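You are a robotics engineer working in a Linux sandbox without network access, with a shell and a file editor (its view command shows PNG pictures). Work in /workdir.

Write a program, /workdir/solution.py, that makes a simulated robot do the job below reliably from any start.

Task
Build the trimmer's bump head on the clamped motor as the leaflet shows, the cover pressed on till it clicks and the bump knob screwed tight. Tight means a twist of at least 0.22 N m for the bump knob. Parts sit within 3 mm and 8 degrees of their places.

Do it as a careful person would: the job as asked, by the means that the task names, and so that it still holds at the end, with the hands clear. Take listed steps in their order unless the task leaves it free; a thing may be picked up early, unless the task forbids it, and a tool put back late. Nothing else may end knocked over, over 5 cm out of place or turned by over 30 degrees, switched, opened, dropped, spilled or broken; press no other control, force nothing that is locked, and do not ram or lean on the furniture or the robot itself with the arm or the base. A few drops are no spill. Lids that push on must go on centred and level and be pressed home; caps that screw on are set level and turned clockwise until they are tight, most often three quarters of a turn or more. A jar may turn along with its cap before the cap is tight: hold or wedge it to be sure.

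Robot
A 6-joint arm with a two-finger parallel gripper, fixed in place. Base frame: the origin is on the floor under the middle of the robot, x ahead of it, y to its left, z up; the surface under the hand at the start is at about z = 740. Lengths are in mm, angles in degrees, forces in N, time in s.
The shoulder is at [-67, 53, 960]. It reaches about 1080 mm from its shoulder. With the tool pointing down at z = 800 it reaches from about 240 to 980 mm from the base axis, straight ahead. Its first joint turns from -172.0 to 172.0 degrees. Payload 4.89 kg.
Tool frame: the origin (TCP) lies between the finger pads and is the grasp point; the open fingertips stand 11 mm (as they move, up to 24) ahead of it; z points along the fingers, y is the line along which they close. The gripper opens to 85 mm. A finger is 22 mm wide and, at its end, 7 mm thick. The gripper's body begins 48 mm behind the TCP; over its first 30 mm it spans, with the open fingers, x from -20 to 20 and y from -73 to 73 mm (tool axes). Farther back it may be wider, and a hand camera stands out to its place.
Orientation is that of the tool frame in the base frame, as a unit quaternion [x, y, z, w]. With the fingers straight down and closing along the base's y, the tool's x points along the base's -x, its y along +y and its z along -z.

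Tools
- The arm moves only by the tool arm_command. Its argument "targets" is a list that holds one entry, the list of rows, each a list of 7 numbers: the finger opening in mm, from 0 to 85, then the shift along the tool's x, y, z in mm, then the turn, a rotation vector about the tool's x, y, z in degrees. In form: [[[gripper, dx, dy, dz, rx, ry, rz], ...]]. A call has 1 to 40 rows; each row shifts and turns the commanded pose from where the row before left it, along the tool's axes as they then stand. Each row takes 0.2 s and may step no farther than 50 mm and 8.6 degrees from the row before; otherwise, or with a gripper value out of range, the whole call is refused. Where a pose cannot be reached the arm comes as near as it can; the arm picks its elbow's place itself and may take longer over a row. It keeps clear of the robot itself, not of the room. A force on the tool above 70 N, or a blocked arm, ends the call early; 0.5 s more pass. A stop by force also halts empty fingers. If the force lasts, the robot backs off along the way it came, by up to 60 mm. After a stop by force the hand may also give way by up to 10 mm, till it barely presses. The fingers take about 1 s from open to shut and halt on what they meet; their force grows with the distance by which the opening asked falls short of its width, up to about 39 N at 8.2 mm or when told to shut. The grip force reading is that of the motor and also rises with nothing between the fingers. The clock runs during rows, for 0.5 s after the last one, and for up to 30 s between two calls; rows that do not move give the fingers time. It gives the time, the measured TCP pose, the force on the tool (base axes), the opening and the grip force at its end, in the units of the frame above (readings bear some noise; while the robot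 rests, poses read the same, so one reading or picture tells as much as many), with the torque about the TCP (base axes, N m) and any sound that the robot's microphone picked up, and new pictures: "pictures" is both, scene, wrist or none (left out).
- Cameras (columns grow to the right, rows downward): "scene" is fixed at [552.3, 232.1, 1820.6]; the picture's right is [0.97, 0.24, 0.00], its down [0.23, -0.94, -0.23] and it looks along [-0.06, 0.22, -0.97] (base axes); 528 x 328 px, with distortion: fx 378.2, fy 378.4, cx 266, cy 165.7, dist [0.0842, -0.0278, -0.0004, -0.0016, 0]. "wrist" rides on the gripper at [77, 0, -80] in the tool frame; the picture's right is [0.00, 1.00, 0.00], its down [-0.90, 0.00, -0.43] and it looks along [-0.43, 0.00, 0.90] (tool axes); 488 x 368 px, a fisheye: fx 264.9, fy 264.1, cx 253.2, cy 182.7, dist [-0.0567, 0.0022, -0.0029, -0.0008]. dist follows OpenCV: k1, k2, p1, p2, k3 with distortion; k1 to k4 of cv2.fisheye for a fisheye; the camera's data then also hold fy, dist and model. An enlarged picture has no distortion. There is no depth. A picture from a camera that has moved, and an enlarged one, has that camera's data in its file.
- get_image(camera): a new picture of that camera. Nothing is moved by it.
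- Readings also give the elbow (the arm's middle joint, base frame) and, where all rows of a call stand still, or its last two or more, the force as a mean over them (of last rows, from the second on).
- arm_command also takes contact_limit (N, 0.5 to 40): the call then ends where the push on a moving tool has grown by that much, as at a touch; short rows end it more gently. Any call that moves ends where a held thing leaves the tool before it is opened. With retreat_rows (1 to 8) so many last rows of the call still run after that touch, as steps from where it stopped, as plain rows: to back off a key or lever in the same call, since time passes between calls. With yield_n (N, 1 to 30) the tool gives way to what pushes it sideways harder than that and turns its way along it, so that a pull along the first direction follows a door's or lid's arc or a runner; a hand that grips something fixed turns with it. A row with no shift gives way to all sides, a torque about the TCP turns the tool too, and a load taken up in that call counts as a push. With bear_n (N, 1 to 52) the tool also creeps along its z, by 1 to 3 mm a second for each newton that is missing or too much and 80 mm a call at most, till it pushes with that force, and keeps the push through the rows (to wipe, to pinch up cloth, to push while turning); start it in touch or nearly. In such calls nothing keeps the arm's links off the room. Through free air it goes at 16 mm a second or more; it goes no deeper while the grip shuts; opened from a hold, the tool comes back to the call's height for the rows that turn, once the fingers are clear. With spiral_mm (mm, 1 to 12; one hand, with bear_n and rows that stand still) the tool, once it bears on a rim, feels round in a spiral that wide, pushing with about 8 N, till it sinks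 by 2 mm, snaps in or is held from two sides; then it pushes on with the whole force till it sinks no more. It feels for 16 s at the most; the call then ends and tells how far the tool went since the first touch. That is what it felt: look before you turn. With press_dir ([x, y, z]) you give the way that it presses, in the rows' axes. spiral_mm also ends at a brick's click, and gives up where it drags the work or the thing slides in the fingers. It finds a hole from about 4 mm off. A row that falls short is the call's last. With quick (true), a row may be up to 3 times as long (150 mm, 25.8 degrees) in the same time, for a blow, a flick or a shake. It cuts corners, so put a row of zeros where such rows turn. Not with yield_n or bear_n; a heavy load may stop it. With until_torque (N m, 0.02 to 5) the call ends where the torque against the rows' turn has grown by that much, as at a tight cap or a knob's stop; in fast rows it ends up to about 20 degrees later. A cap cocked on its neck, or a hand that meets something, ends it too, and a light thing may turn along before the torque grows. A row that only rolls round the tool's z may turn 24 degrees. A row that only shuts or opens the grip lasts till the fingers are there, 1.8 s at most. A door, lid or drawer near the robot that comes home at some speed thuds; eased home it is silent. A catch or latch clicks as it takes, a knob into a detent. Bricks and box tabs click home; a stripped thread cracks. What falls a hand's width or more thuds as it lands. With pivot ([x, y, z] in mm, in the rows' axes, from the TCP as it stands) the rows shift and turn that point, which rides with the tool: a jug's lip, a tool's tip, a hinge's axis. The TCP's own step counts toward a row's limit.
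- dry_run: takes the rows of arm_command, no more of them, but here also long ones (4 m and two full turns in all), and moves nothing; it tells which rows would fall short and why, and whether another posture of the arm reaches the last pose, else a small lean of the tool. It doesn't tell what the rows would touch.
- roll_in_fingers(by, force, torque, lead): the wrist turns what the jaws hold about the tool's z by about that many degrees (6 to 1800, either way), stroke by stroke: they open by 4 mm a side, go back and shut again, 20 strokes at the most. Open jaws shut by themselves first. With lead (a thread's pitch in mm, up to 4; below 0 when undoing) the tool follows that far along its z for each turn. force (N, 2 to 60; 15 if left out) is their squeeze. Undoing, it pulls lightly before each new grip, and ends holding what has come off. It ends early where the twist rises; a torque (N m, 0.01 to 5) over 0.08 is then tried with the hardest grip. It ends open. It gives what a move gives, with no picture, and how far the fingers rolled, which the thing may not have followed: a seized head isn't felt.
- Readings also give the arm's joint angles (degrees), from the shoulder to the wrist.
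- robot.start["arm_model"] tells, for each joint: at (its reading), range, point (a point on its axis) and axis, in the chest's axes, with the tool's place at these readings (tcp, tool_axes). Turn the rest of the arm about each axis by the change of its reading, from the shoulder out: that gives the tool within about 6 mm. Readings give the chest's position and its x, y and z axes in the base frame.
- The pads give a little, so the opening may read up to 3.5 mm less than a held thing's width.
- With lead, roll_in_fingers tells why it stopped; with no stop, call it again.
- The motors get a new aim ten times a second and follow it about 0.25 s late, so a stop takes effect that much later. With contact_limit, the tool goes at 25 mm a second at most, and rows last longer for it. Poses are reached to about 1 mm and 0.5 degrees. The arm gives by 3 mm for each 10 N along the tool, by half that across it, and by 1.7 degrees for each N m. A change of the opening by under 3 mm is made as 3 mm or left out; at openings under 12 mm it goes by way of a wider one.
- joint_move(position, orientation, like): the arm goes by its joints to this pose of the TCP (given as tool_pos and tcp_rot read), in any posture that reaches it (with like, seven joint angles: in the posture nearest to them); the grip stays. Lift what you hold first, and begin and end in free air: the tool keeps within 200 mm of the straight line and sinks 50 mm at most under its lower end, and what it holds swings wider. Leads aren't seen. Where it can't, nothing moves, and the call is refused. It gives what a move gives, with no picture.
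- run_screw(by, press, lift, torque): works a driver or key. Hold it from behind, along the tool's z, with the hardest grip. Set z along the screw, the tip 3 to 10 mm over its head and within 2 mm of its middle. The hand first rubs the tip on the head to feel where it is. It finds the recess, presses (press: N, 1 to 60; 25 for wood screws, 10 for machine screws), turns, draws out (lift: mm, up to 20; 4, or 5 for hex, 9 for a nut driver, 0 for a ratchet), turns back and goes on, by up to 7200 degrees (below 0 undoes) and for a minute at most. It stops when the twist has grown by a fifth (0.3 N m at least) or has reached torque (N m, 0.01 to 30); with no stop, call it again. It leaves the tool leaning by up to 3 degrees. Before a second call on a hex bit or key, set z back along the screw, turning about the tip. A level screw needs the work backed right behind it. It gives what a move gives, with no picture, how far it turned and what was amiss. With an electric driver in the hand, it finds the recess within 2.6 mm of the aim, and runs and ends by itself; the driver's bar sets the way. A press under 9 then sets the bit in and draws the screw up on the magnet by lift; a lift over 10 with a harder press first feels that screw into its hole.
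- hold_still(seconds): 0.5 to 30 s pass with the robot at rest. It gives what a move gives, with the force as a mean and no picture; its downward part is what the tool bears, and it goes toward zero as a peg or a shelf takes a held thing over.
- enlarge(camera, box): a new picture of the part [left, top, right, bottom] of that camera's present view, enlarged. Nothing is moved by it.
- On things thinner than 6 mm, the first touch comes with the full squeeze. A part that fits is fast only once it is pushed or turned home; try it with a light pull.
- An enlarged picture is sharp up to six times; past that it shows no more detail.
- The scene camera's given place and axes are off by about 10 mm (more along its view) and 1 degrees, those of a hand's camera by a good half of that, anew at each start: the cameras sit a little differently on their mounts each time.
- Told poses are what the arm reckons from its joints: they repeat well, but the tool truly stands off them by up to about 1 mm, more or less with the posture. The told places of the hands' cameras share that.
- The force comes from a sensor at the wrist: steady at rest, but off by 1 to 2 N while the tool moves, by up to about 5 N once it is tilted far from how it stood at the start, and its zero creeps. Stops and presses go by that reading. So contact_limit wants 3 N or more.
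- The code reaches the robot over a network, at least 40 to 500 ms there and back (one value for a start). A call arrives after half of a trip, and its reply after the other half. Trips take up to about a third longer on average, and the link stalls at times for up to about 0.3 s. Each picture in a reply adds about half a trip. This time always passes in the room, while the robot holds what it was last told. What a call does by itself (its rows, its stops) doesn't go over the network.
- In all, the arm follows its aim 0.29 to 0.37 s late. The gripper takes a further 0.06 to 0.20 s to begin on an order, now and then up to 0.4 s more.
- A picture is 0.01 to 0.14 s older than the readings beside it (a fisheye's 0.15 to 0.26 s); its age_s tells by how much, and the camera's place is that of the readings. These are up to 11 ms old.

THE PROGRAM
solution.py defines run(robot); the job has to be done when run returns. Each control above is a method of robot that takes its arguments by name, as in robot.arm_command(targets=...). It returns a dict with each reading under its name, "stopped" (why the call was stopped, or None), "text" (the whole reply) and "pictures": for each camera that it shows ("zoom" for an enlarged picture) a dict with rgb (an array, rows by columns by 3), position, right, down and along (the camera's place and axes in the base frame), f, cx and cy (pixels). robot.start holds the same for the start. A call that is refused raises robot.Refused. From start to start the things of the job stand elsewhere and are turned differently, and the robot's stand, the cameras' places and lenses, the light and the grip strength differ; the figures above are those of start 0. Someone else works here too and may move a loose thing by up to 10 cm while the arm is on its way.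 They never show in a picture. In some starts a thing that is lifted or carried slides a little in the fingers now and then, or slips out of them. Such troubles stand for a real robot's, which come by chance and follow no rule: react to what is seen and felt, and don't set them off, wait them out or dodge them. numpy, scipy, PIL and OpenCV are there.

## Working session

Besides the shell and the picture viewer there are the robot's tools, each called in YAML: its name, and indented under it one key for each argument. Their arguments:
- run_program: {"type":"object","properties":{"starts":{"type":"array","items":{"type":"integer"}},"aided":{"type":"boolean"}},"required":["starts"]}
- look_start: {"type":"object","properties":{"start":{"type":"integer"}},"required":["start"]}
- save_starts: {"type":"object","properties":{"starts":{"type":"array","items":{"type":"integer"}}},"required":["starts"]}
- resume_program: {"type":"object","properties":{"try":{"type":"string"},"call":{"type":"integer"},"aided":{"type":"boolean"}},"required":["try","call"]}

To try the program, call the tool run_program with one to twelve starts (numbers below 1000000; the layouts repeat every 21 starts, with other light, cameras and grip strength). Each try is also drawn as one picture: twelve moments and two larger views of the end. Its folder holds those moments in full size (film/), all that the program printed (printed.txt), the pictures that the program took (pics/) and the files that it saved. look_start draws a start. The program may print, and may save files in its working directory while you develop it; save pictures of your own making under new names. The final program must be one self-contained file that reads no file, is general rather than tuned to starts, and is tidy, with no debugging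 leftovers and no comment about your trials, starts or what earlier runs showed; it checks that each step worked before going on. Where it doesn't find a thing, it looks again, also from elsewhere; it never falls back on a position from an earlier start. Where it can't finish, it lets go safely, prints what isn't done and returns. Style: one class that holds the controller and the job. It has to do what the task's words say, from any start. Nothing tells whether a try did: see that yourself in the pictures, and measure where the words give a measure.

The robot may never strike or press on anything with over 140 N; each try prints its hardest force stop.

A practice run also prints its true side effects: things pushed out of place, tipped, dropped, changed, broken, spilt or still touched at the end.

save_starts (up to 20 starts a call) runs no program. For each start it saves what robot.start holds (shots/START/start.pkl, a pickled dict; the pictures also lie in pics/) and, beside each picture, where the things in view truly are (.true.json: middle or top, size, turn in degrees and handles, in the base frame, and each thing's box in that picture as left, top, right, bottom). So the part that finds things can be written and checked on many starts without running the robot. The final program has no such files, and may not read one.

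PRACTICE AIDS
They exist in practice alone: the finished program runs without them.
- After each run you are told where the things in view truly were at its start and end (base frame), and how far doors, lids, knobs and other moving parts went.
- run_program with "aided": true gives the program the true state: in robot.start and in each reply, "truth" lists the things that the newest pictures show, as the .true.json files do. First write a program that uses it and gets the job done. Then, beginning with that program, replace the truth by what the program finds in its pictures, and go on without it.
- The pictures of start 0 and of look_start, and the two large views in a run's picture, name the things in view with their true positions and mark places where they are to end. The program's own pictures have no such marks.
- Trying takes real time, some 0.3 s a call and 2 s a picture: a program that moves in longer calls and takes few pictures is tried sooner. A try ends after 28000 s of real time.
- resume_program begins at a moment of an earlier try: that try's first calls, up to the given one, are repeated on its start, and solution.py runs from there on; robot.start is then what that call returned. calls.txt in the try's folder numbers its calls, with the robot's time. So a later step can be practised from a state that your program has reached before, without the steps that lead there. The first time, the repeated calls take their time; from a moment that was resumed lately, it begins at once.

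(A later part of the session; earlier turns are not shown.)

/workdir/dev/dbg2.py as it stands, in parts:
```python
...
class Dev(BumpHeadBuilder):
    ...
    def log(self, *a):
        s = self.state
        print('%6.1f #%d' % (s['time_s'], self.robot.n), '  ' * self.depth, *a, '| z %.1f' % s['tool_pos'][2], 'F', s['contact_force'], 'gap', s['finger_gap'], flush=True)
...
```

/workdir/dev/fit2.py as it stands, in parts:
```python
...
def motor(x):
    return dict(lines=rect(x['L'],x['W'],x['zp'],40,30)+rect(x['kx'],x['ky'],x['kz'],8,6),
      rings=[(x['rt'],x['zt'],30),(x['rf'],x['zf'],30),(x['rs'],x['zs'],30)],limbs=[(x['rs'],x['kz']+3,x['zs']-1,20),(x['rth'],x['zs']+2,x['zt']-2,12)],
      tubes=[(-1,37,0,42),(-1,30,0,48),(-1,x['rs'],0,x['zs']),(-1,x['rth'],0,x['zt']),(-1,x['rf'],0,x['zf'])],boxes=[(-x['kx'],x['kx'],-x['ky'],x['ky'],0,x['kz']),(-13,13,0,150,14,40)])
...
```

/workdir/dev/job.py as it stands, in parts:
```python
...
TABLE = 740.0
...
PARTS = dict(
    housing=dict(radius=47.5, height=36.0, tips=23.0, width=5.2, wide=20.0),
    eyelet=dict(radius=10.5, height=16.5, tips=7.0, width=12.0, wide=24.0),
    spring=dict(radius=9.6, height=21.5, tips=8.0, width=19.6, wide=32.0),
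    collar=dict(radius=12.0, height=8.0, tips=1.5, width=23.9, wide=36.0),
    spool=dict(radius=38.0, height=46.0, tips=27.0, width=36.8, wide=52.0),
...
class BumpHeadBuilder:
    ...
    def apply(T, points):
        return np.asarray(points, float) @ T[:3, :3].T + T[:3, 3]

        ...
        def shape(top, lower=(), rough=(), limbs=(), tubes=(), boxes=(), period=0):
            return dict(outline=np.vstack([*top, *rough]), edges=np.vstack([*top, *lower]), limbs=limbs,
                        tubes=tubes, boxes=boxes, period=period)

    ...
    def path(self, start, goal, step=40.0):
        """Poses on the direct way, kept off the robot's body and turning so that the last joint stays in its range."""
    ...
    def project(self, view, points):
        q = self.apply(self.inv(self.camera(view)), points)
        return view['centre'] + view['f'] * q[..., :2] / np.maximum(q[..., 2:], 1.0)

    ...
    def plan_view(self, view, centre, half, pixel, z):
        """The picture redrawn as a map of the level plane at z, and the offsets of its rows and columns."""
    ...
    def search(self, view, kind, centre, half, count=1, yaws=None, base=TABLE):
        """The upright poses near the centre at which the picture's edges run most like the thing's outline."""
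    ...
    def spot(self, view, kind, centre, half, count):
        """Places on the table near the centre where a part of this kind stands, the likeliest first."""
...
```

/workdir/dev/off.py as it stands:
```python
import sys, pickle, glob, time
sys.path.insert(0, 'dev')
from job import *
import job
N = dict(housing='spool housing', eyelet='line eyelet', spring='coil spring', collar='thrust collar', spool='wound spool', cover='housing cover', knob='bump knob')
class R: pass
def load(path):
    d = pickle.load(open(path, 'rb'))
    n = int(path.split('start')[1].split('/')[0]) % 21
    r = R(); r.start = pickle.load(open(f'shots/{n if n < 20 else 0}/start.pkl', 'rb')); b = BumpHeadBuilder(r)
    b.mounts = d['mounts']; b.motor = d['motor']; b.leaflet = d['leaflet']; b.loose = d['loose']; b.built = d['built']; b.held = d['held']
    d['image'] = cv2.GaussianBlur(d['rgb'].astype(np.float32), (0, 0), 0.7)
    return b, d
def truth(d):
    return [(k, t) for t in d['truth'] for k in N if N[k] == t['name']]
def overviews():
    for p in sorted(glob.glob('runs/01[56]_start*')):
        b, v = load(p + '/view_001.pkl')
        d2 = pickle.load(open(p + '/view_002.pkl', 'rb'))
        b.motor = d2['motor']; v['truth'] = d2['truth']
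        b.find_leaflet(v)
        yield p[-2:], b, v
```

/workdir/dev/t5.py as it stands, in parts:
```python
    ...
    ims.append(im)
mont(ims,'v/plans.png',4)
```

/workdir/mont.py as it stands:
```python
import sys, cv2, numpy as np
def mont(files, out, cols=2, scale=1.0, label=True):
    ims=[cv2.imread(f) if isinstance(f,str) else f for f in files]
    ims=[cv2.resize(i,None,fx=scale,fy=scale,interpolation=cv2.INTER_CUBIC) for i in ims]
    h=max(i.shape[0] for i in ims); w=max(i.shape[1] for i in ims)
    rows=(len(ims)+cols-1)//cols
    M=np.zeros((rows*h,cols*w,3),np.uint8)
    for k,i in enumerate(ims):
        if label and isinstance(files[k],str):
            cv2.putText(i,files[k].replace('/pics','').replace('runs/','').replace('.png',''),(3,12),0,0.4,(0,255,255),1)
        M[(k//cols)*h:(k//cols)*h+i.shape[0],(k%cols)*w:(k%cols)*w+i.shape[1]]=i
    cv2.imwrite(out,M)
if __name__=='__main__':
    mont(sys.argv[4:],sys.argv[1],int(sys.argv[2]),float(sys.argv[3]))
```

```bash
cd /workdir; cat > dev/t7.py <<'EOF'
from off import *
sys.path.insert(0,'.')
from mont import mont
ims=[]
for n,b,v in overviews():
    xs=np.arange(-620,621,2.5); ys=np.arange(330,-331,-2.5)
    X,Y=np.meshgrid(xs,ys)
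    g=b.project(v,b.apply(b.motor,np.stack([X,Y,0*X],2))).astype(np.float32)
    im=cv2.remap(cv2.GaussianBlur(v['image'],(0,0),1.5),g,None,cv2.INTER_LINEAR)
    L=np.log(im+8); ok=im.sum(2)>10
    A=np.stack([(X/500)**i*(Y/500)**j for i in range(4) for j in range(4-i)],2)
    use=ok&(np.abs(X)<400)&(Y<180)
    for it in range(6):
        c=np.linalg.lstsq(A[use][::7],L[use][::7],rcond=None)[0]
        D=L-A@c
        C=np.cov(D[use].T)+np.eye(3)*0.012**2
        m=np.sqrt(np.einsum('...i,ij,...j',D,np.linalg.inv(C),D))
        use=ok&(m<3)
    ch=np.linalg.norm(D-D.mean(2,keepdims=True),axis=2)
    o=np.clip(np.stack([m*12,m*12,ch*700],2),0,255).astype(np.uint8)*ok[...,None].astype(np.uint8)
    cv2.putText(o,n,(3,14),0,0.5,(0,255,255),1)
    ims.append(o)
mont(ims,'v/plans.png',4)
EOF
python3 dev/t7.py
```

```text
(no output)
```

View /workdir/v/plans.png

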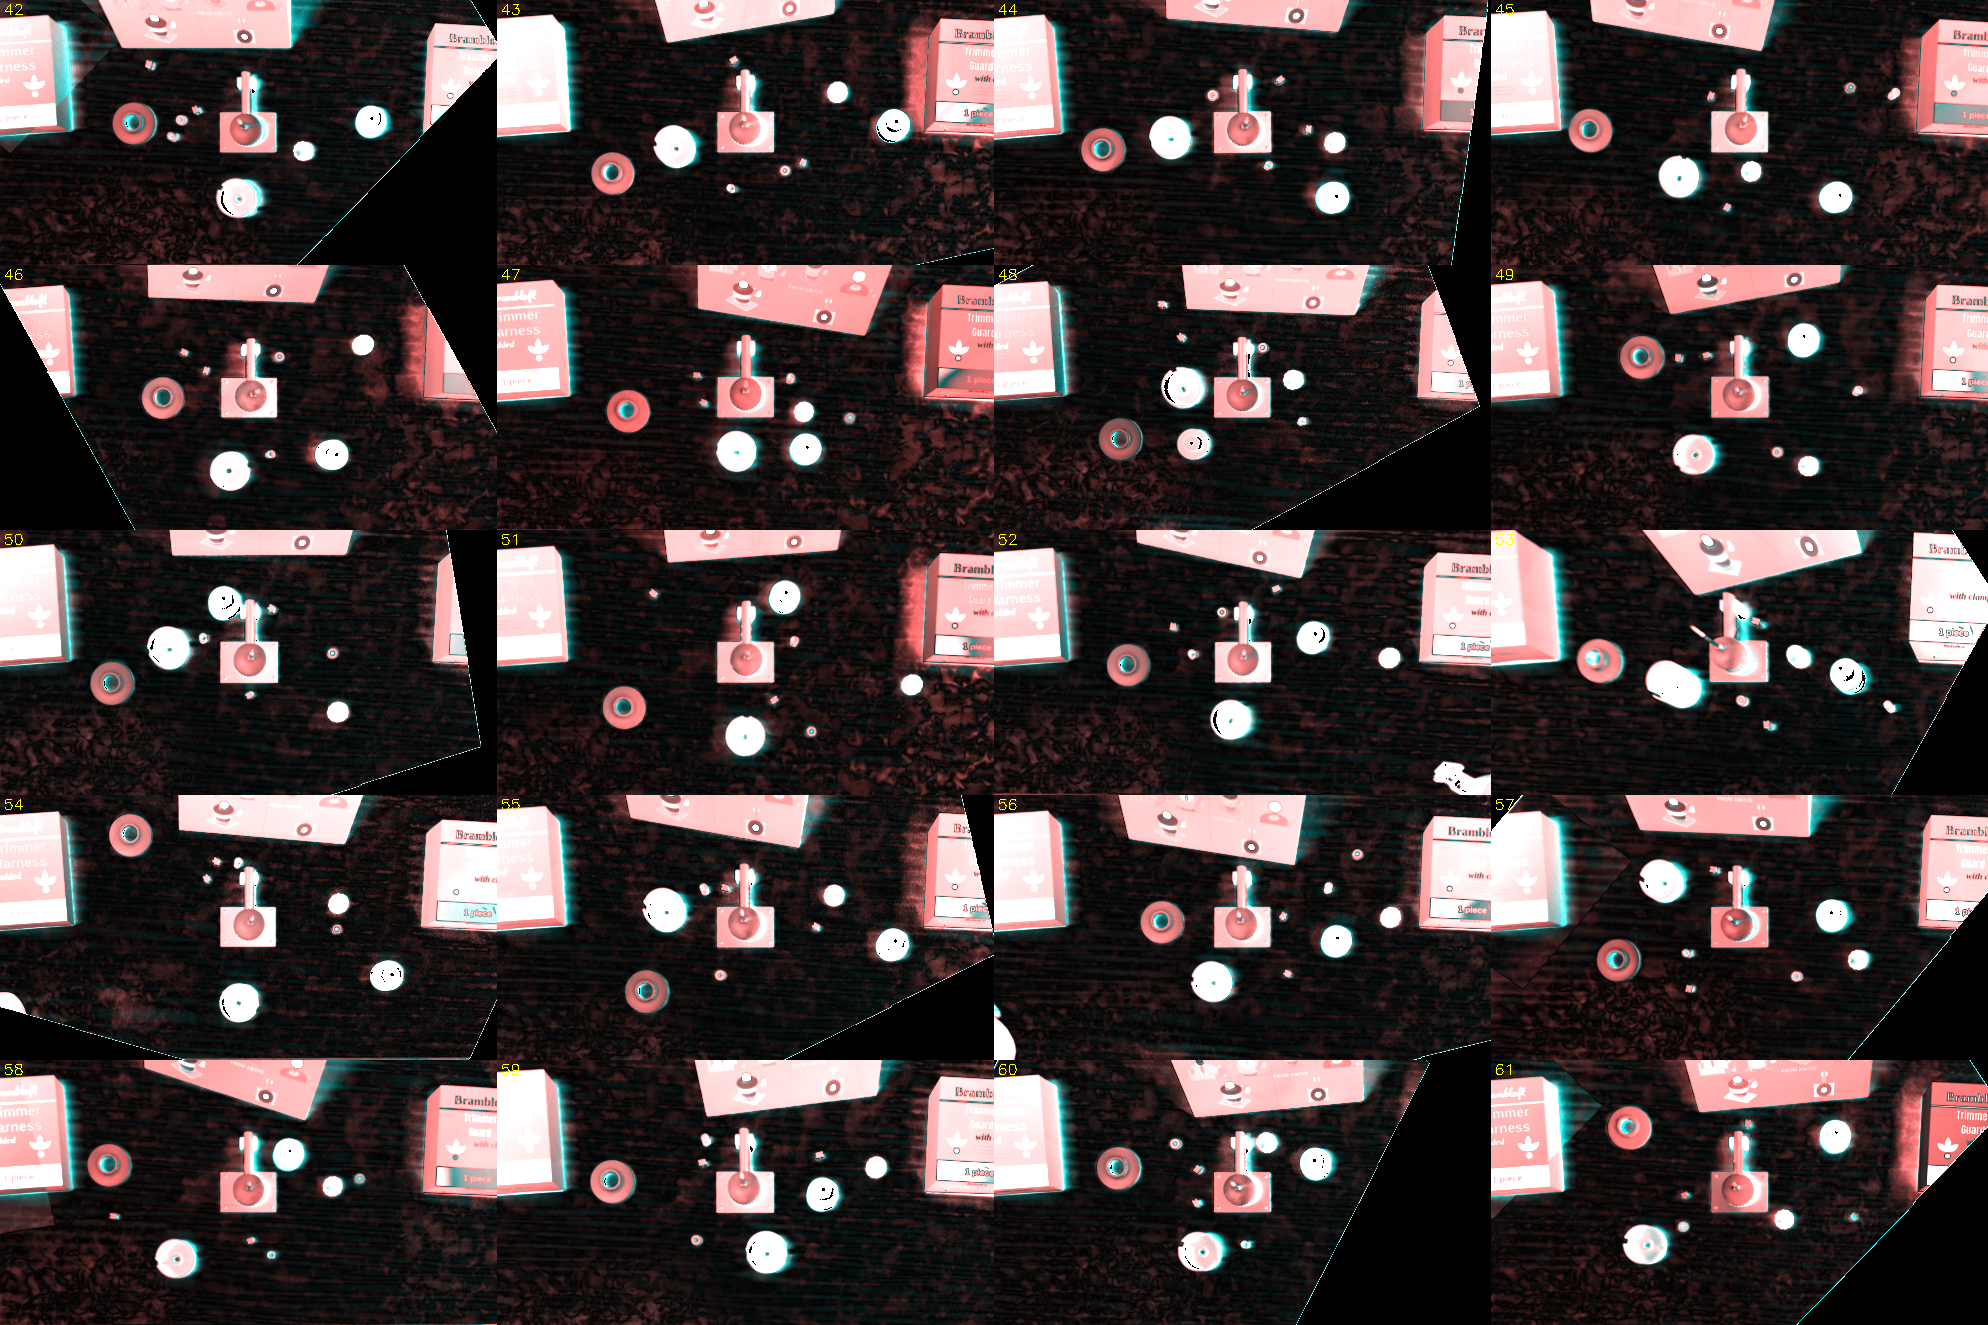

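```bash
cd /workdir; grep -h -o "heard[^']*'" runs/01[12]_*/printed.txt | sort | uniq -c; grep -h -o "stopped[^']*'" runs/01[12]_*/printed.txt | sed 's/row [0-9]*//' | sort | uniq -c
cat > dev/t8.py <<'EOF'
from off import *
def table_map(self, view, centre, half):
    plan, steps = self.plan_view(view, centre, half, 2.5, TABLE)
    x, y = np.meshgrid(steps, steps)
    points = np.stack([centre[0] + x, centre[1] + y, 0 * x + TABLE], axis=2)
    pixels = self.project(view, points)
    seen = ((pixels > 2) & (pixels < np.array(view['image'].shape[1::-1]) - 3)).all(axis=2) & (np.hypot(x, y) < half)
    terms = np.stack([(x / half) ** i * (y / half) ** j for i in range(4) for j in range(4 - i)], axis=2)
    colour = np.log(plan + 8)
    wood = seen & (np.ptp(colour - np.median(colour[seen], axis=0), axis=2) < 0.12)
    for _ in range(6):
        odd = colour - terms @ np.linalg.lstsq(terms[wood][::5], colour[wood][::5], rcond=None)[0]
        distance = np.sqrt((odd @ self.inv(np.cov(odd[wood].T) + 1.5e-4 * np.eye(3)) * odd).sum(axis=2))
        wood = seen & (distance < 3)
    return points, odd, distance, seen
S={k:[] for k in PARTS}
ims=[]
for n,b,v in overviews():
    T=truth(v)
    pts,odd,dist,seen=table_map(b,v,b.motor[:3,3],600)
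    ims.append(cv2.resize(np.clip(np.stack([dist*12,dist*12,255*(dist>5)],2)*seen[...,None],0,255).astype(np.uint8),(380,380),interpolation=cv2.INTER_AREA))
    k=[t for kk,t in T if kk=='cover'][0]['centre']; P=b.search(v,'cover',k,40)[0][1]; d=P[:3,3]-k
    for kind,t in T:
        sc,P=b.search(v,kind,t['centre']+d,20)[0]
        r=np.linalg.norm(pts-P[:3,3],axis=2); R=PARTS[kind]['radius']
        disc=r<R; ring=(r>R+12)&(r<R+22); f=dist>5
        o=np.median(odd[disc&f],axis=0)
        m=b.spot(v,kind,P[:3,3],3,1)[0][0]
        S[kind].append([sc,m,f[disc].mean(),f[ring].mean(),o.mean(),o[0]-o[1],o[1]-o[2]])
np.set_printoptions(precision=2,suppress=True)
print('score merit disc ring bright red yellow')
for k in S:
    a=np.array(S[k]); print(k); print('  min',a.min(0)); print('  max',a.max(0))
sys.path.insert(0,'.')
from mont import mont
mont(ims,'v/plans.png',5)
EOF
python3 dev/t8.py
```

```text
      2 heard: snap'
      2 heard: thud'
     23 stopped in : the force on the tool changed by as much as was asked'
      3 stopped in : the force on the tool changed by as much as was asked; the commanded pose now lies on the row'
      2 stopped in : the held thing left the tool'
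    144 stopped in : the torque grew by the amount asked'
     12 stopped: the twist at the wrist rose to the torque asked for'
score merit disc ring bright red yellow
housing
  min [ 0.73  1.39  1.    0.02 -0.96 -0.4  -0.62]
  max [ 0.78  1.76  1.    0.37 -0.37 -0.17 -0.31]
eyelet
  min [ 0.7   1.57  0.7   0.   -1.17 -0.35 -0.47]
  max [0.86 1.83 1.   0.25 0.39 0.17 0.14]
spring
  min [ 0.7   1.42  0.98  0.   -0.61 -0.39 -0.56]
  max [ 0.93  1.88  1.    0.24  0.34 -0.13 -0.2 ]
collar
  min [ 0.71  1.58  0.99  0.   -0.9  -0.19  0.29]
  max [0.97 1.94 1.   0.26 0.12 0.11 0.56]
spool
  min [ 0.81  1.3   0.96  0.   -1.38 -0.4  -0.57]
  max [ 0.88  1.83  1.    0.25 -0.59 -0.16 -0.31]
cover
  min [ 0.93  1.49  0.87  0.    0.3  -0.28 -0.24]
  max [ 0.97  1.91  1.    0.07  0.55 -0.2  -0.06]
knob
  min [ 0.6   1.21  1.    0.   -0.69  0.69 -0.28]
  max [ 0.79  1.71  1.    0.2  -0.07  1.13 -0.14]
```

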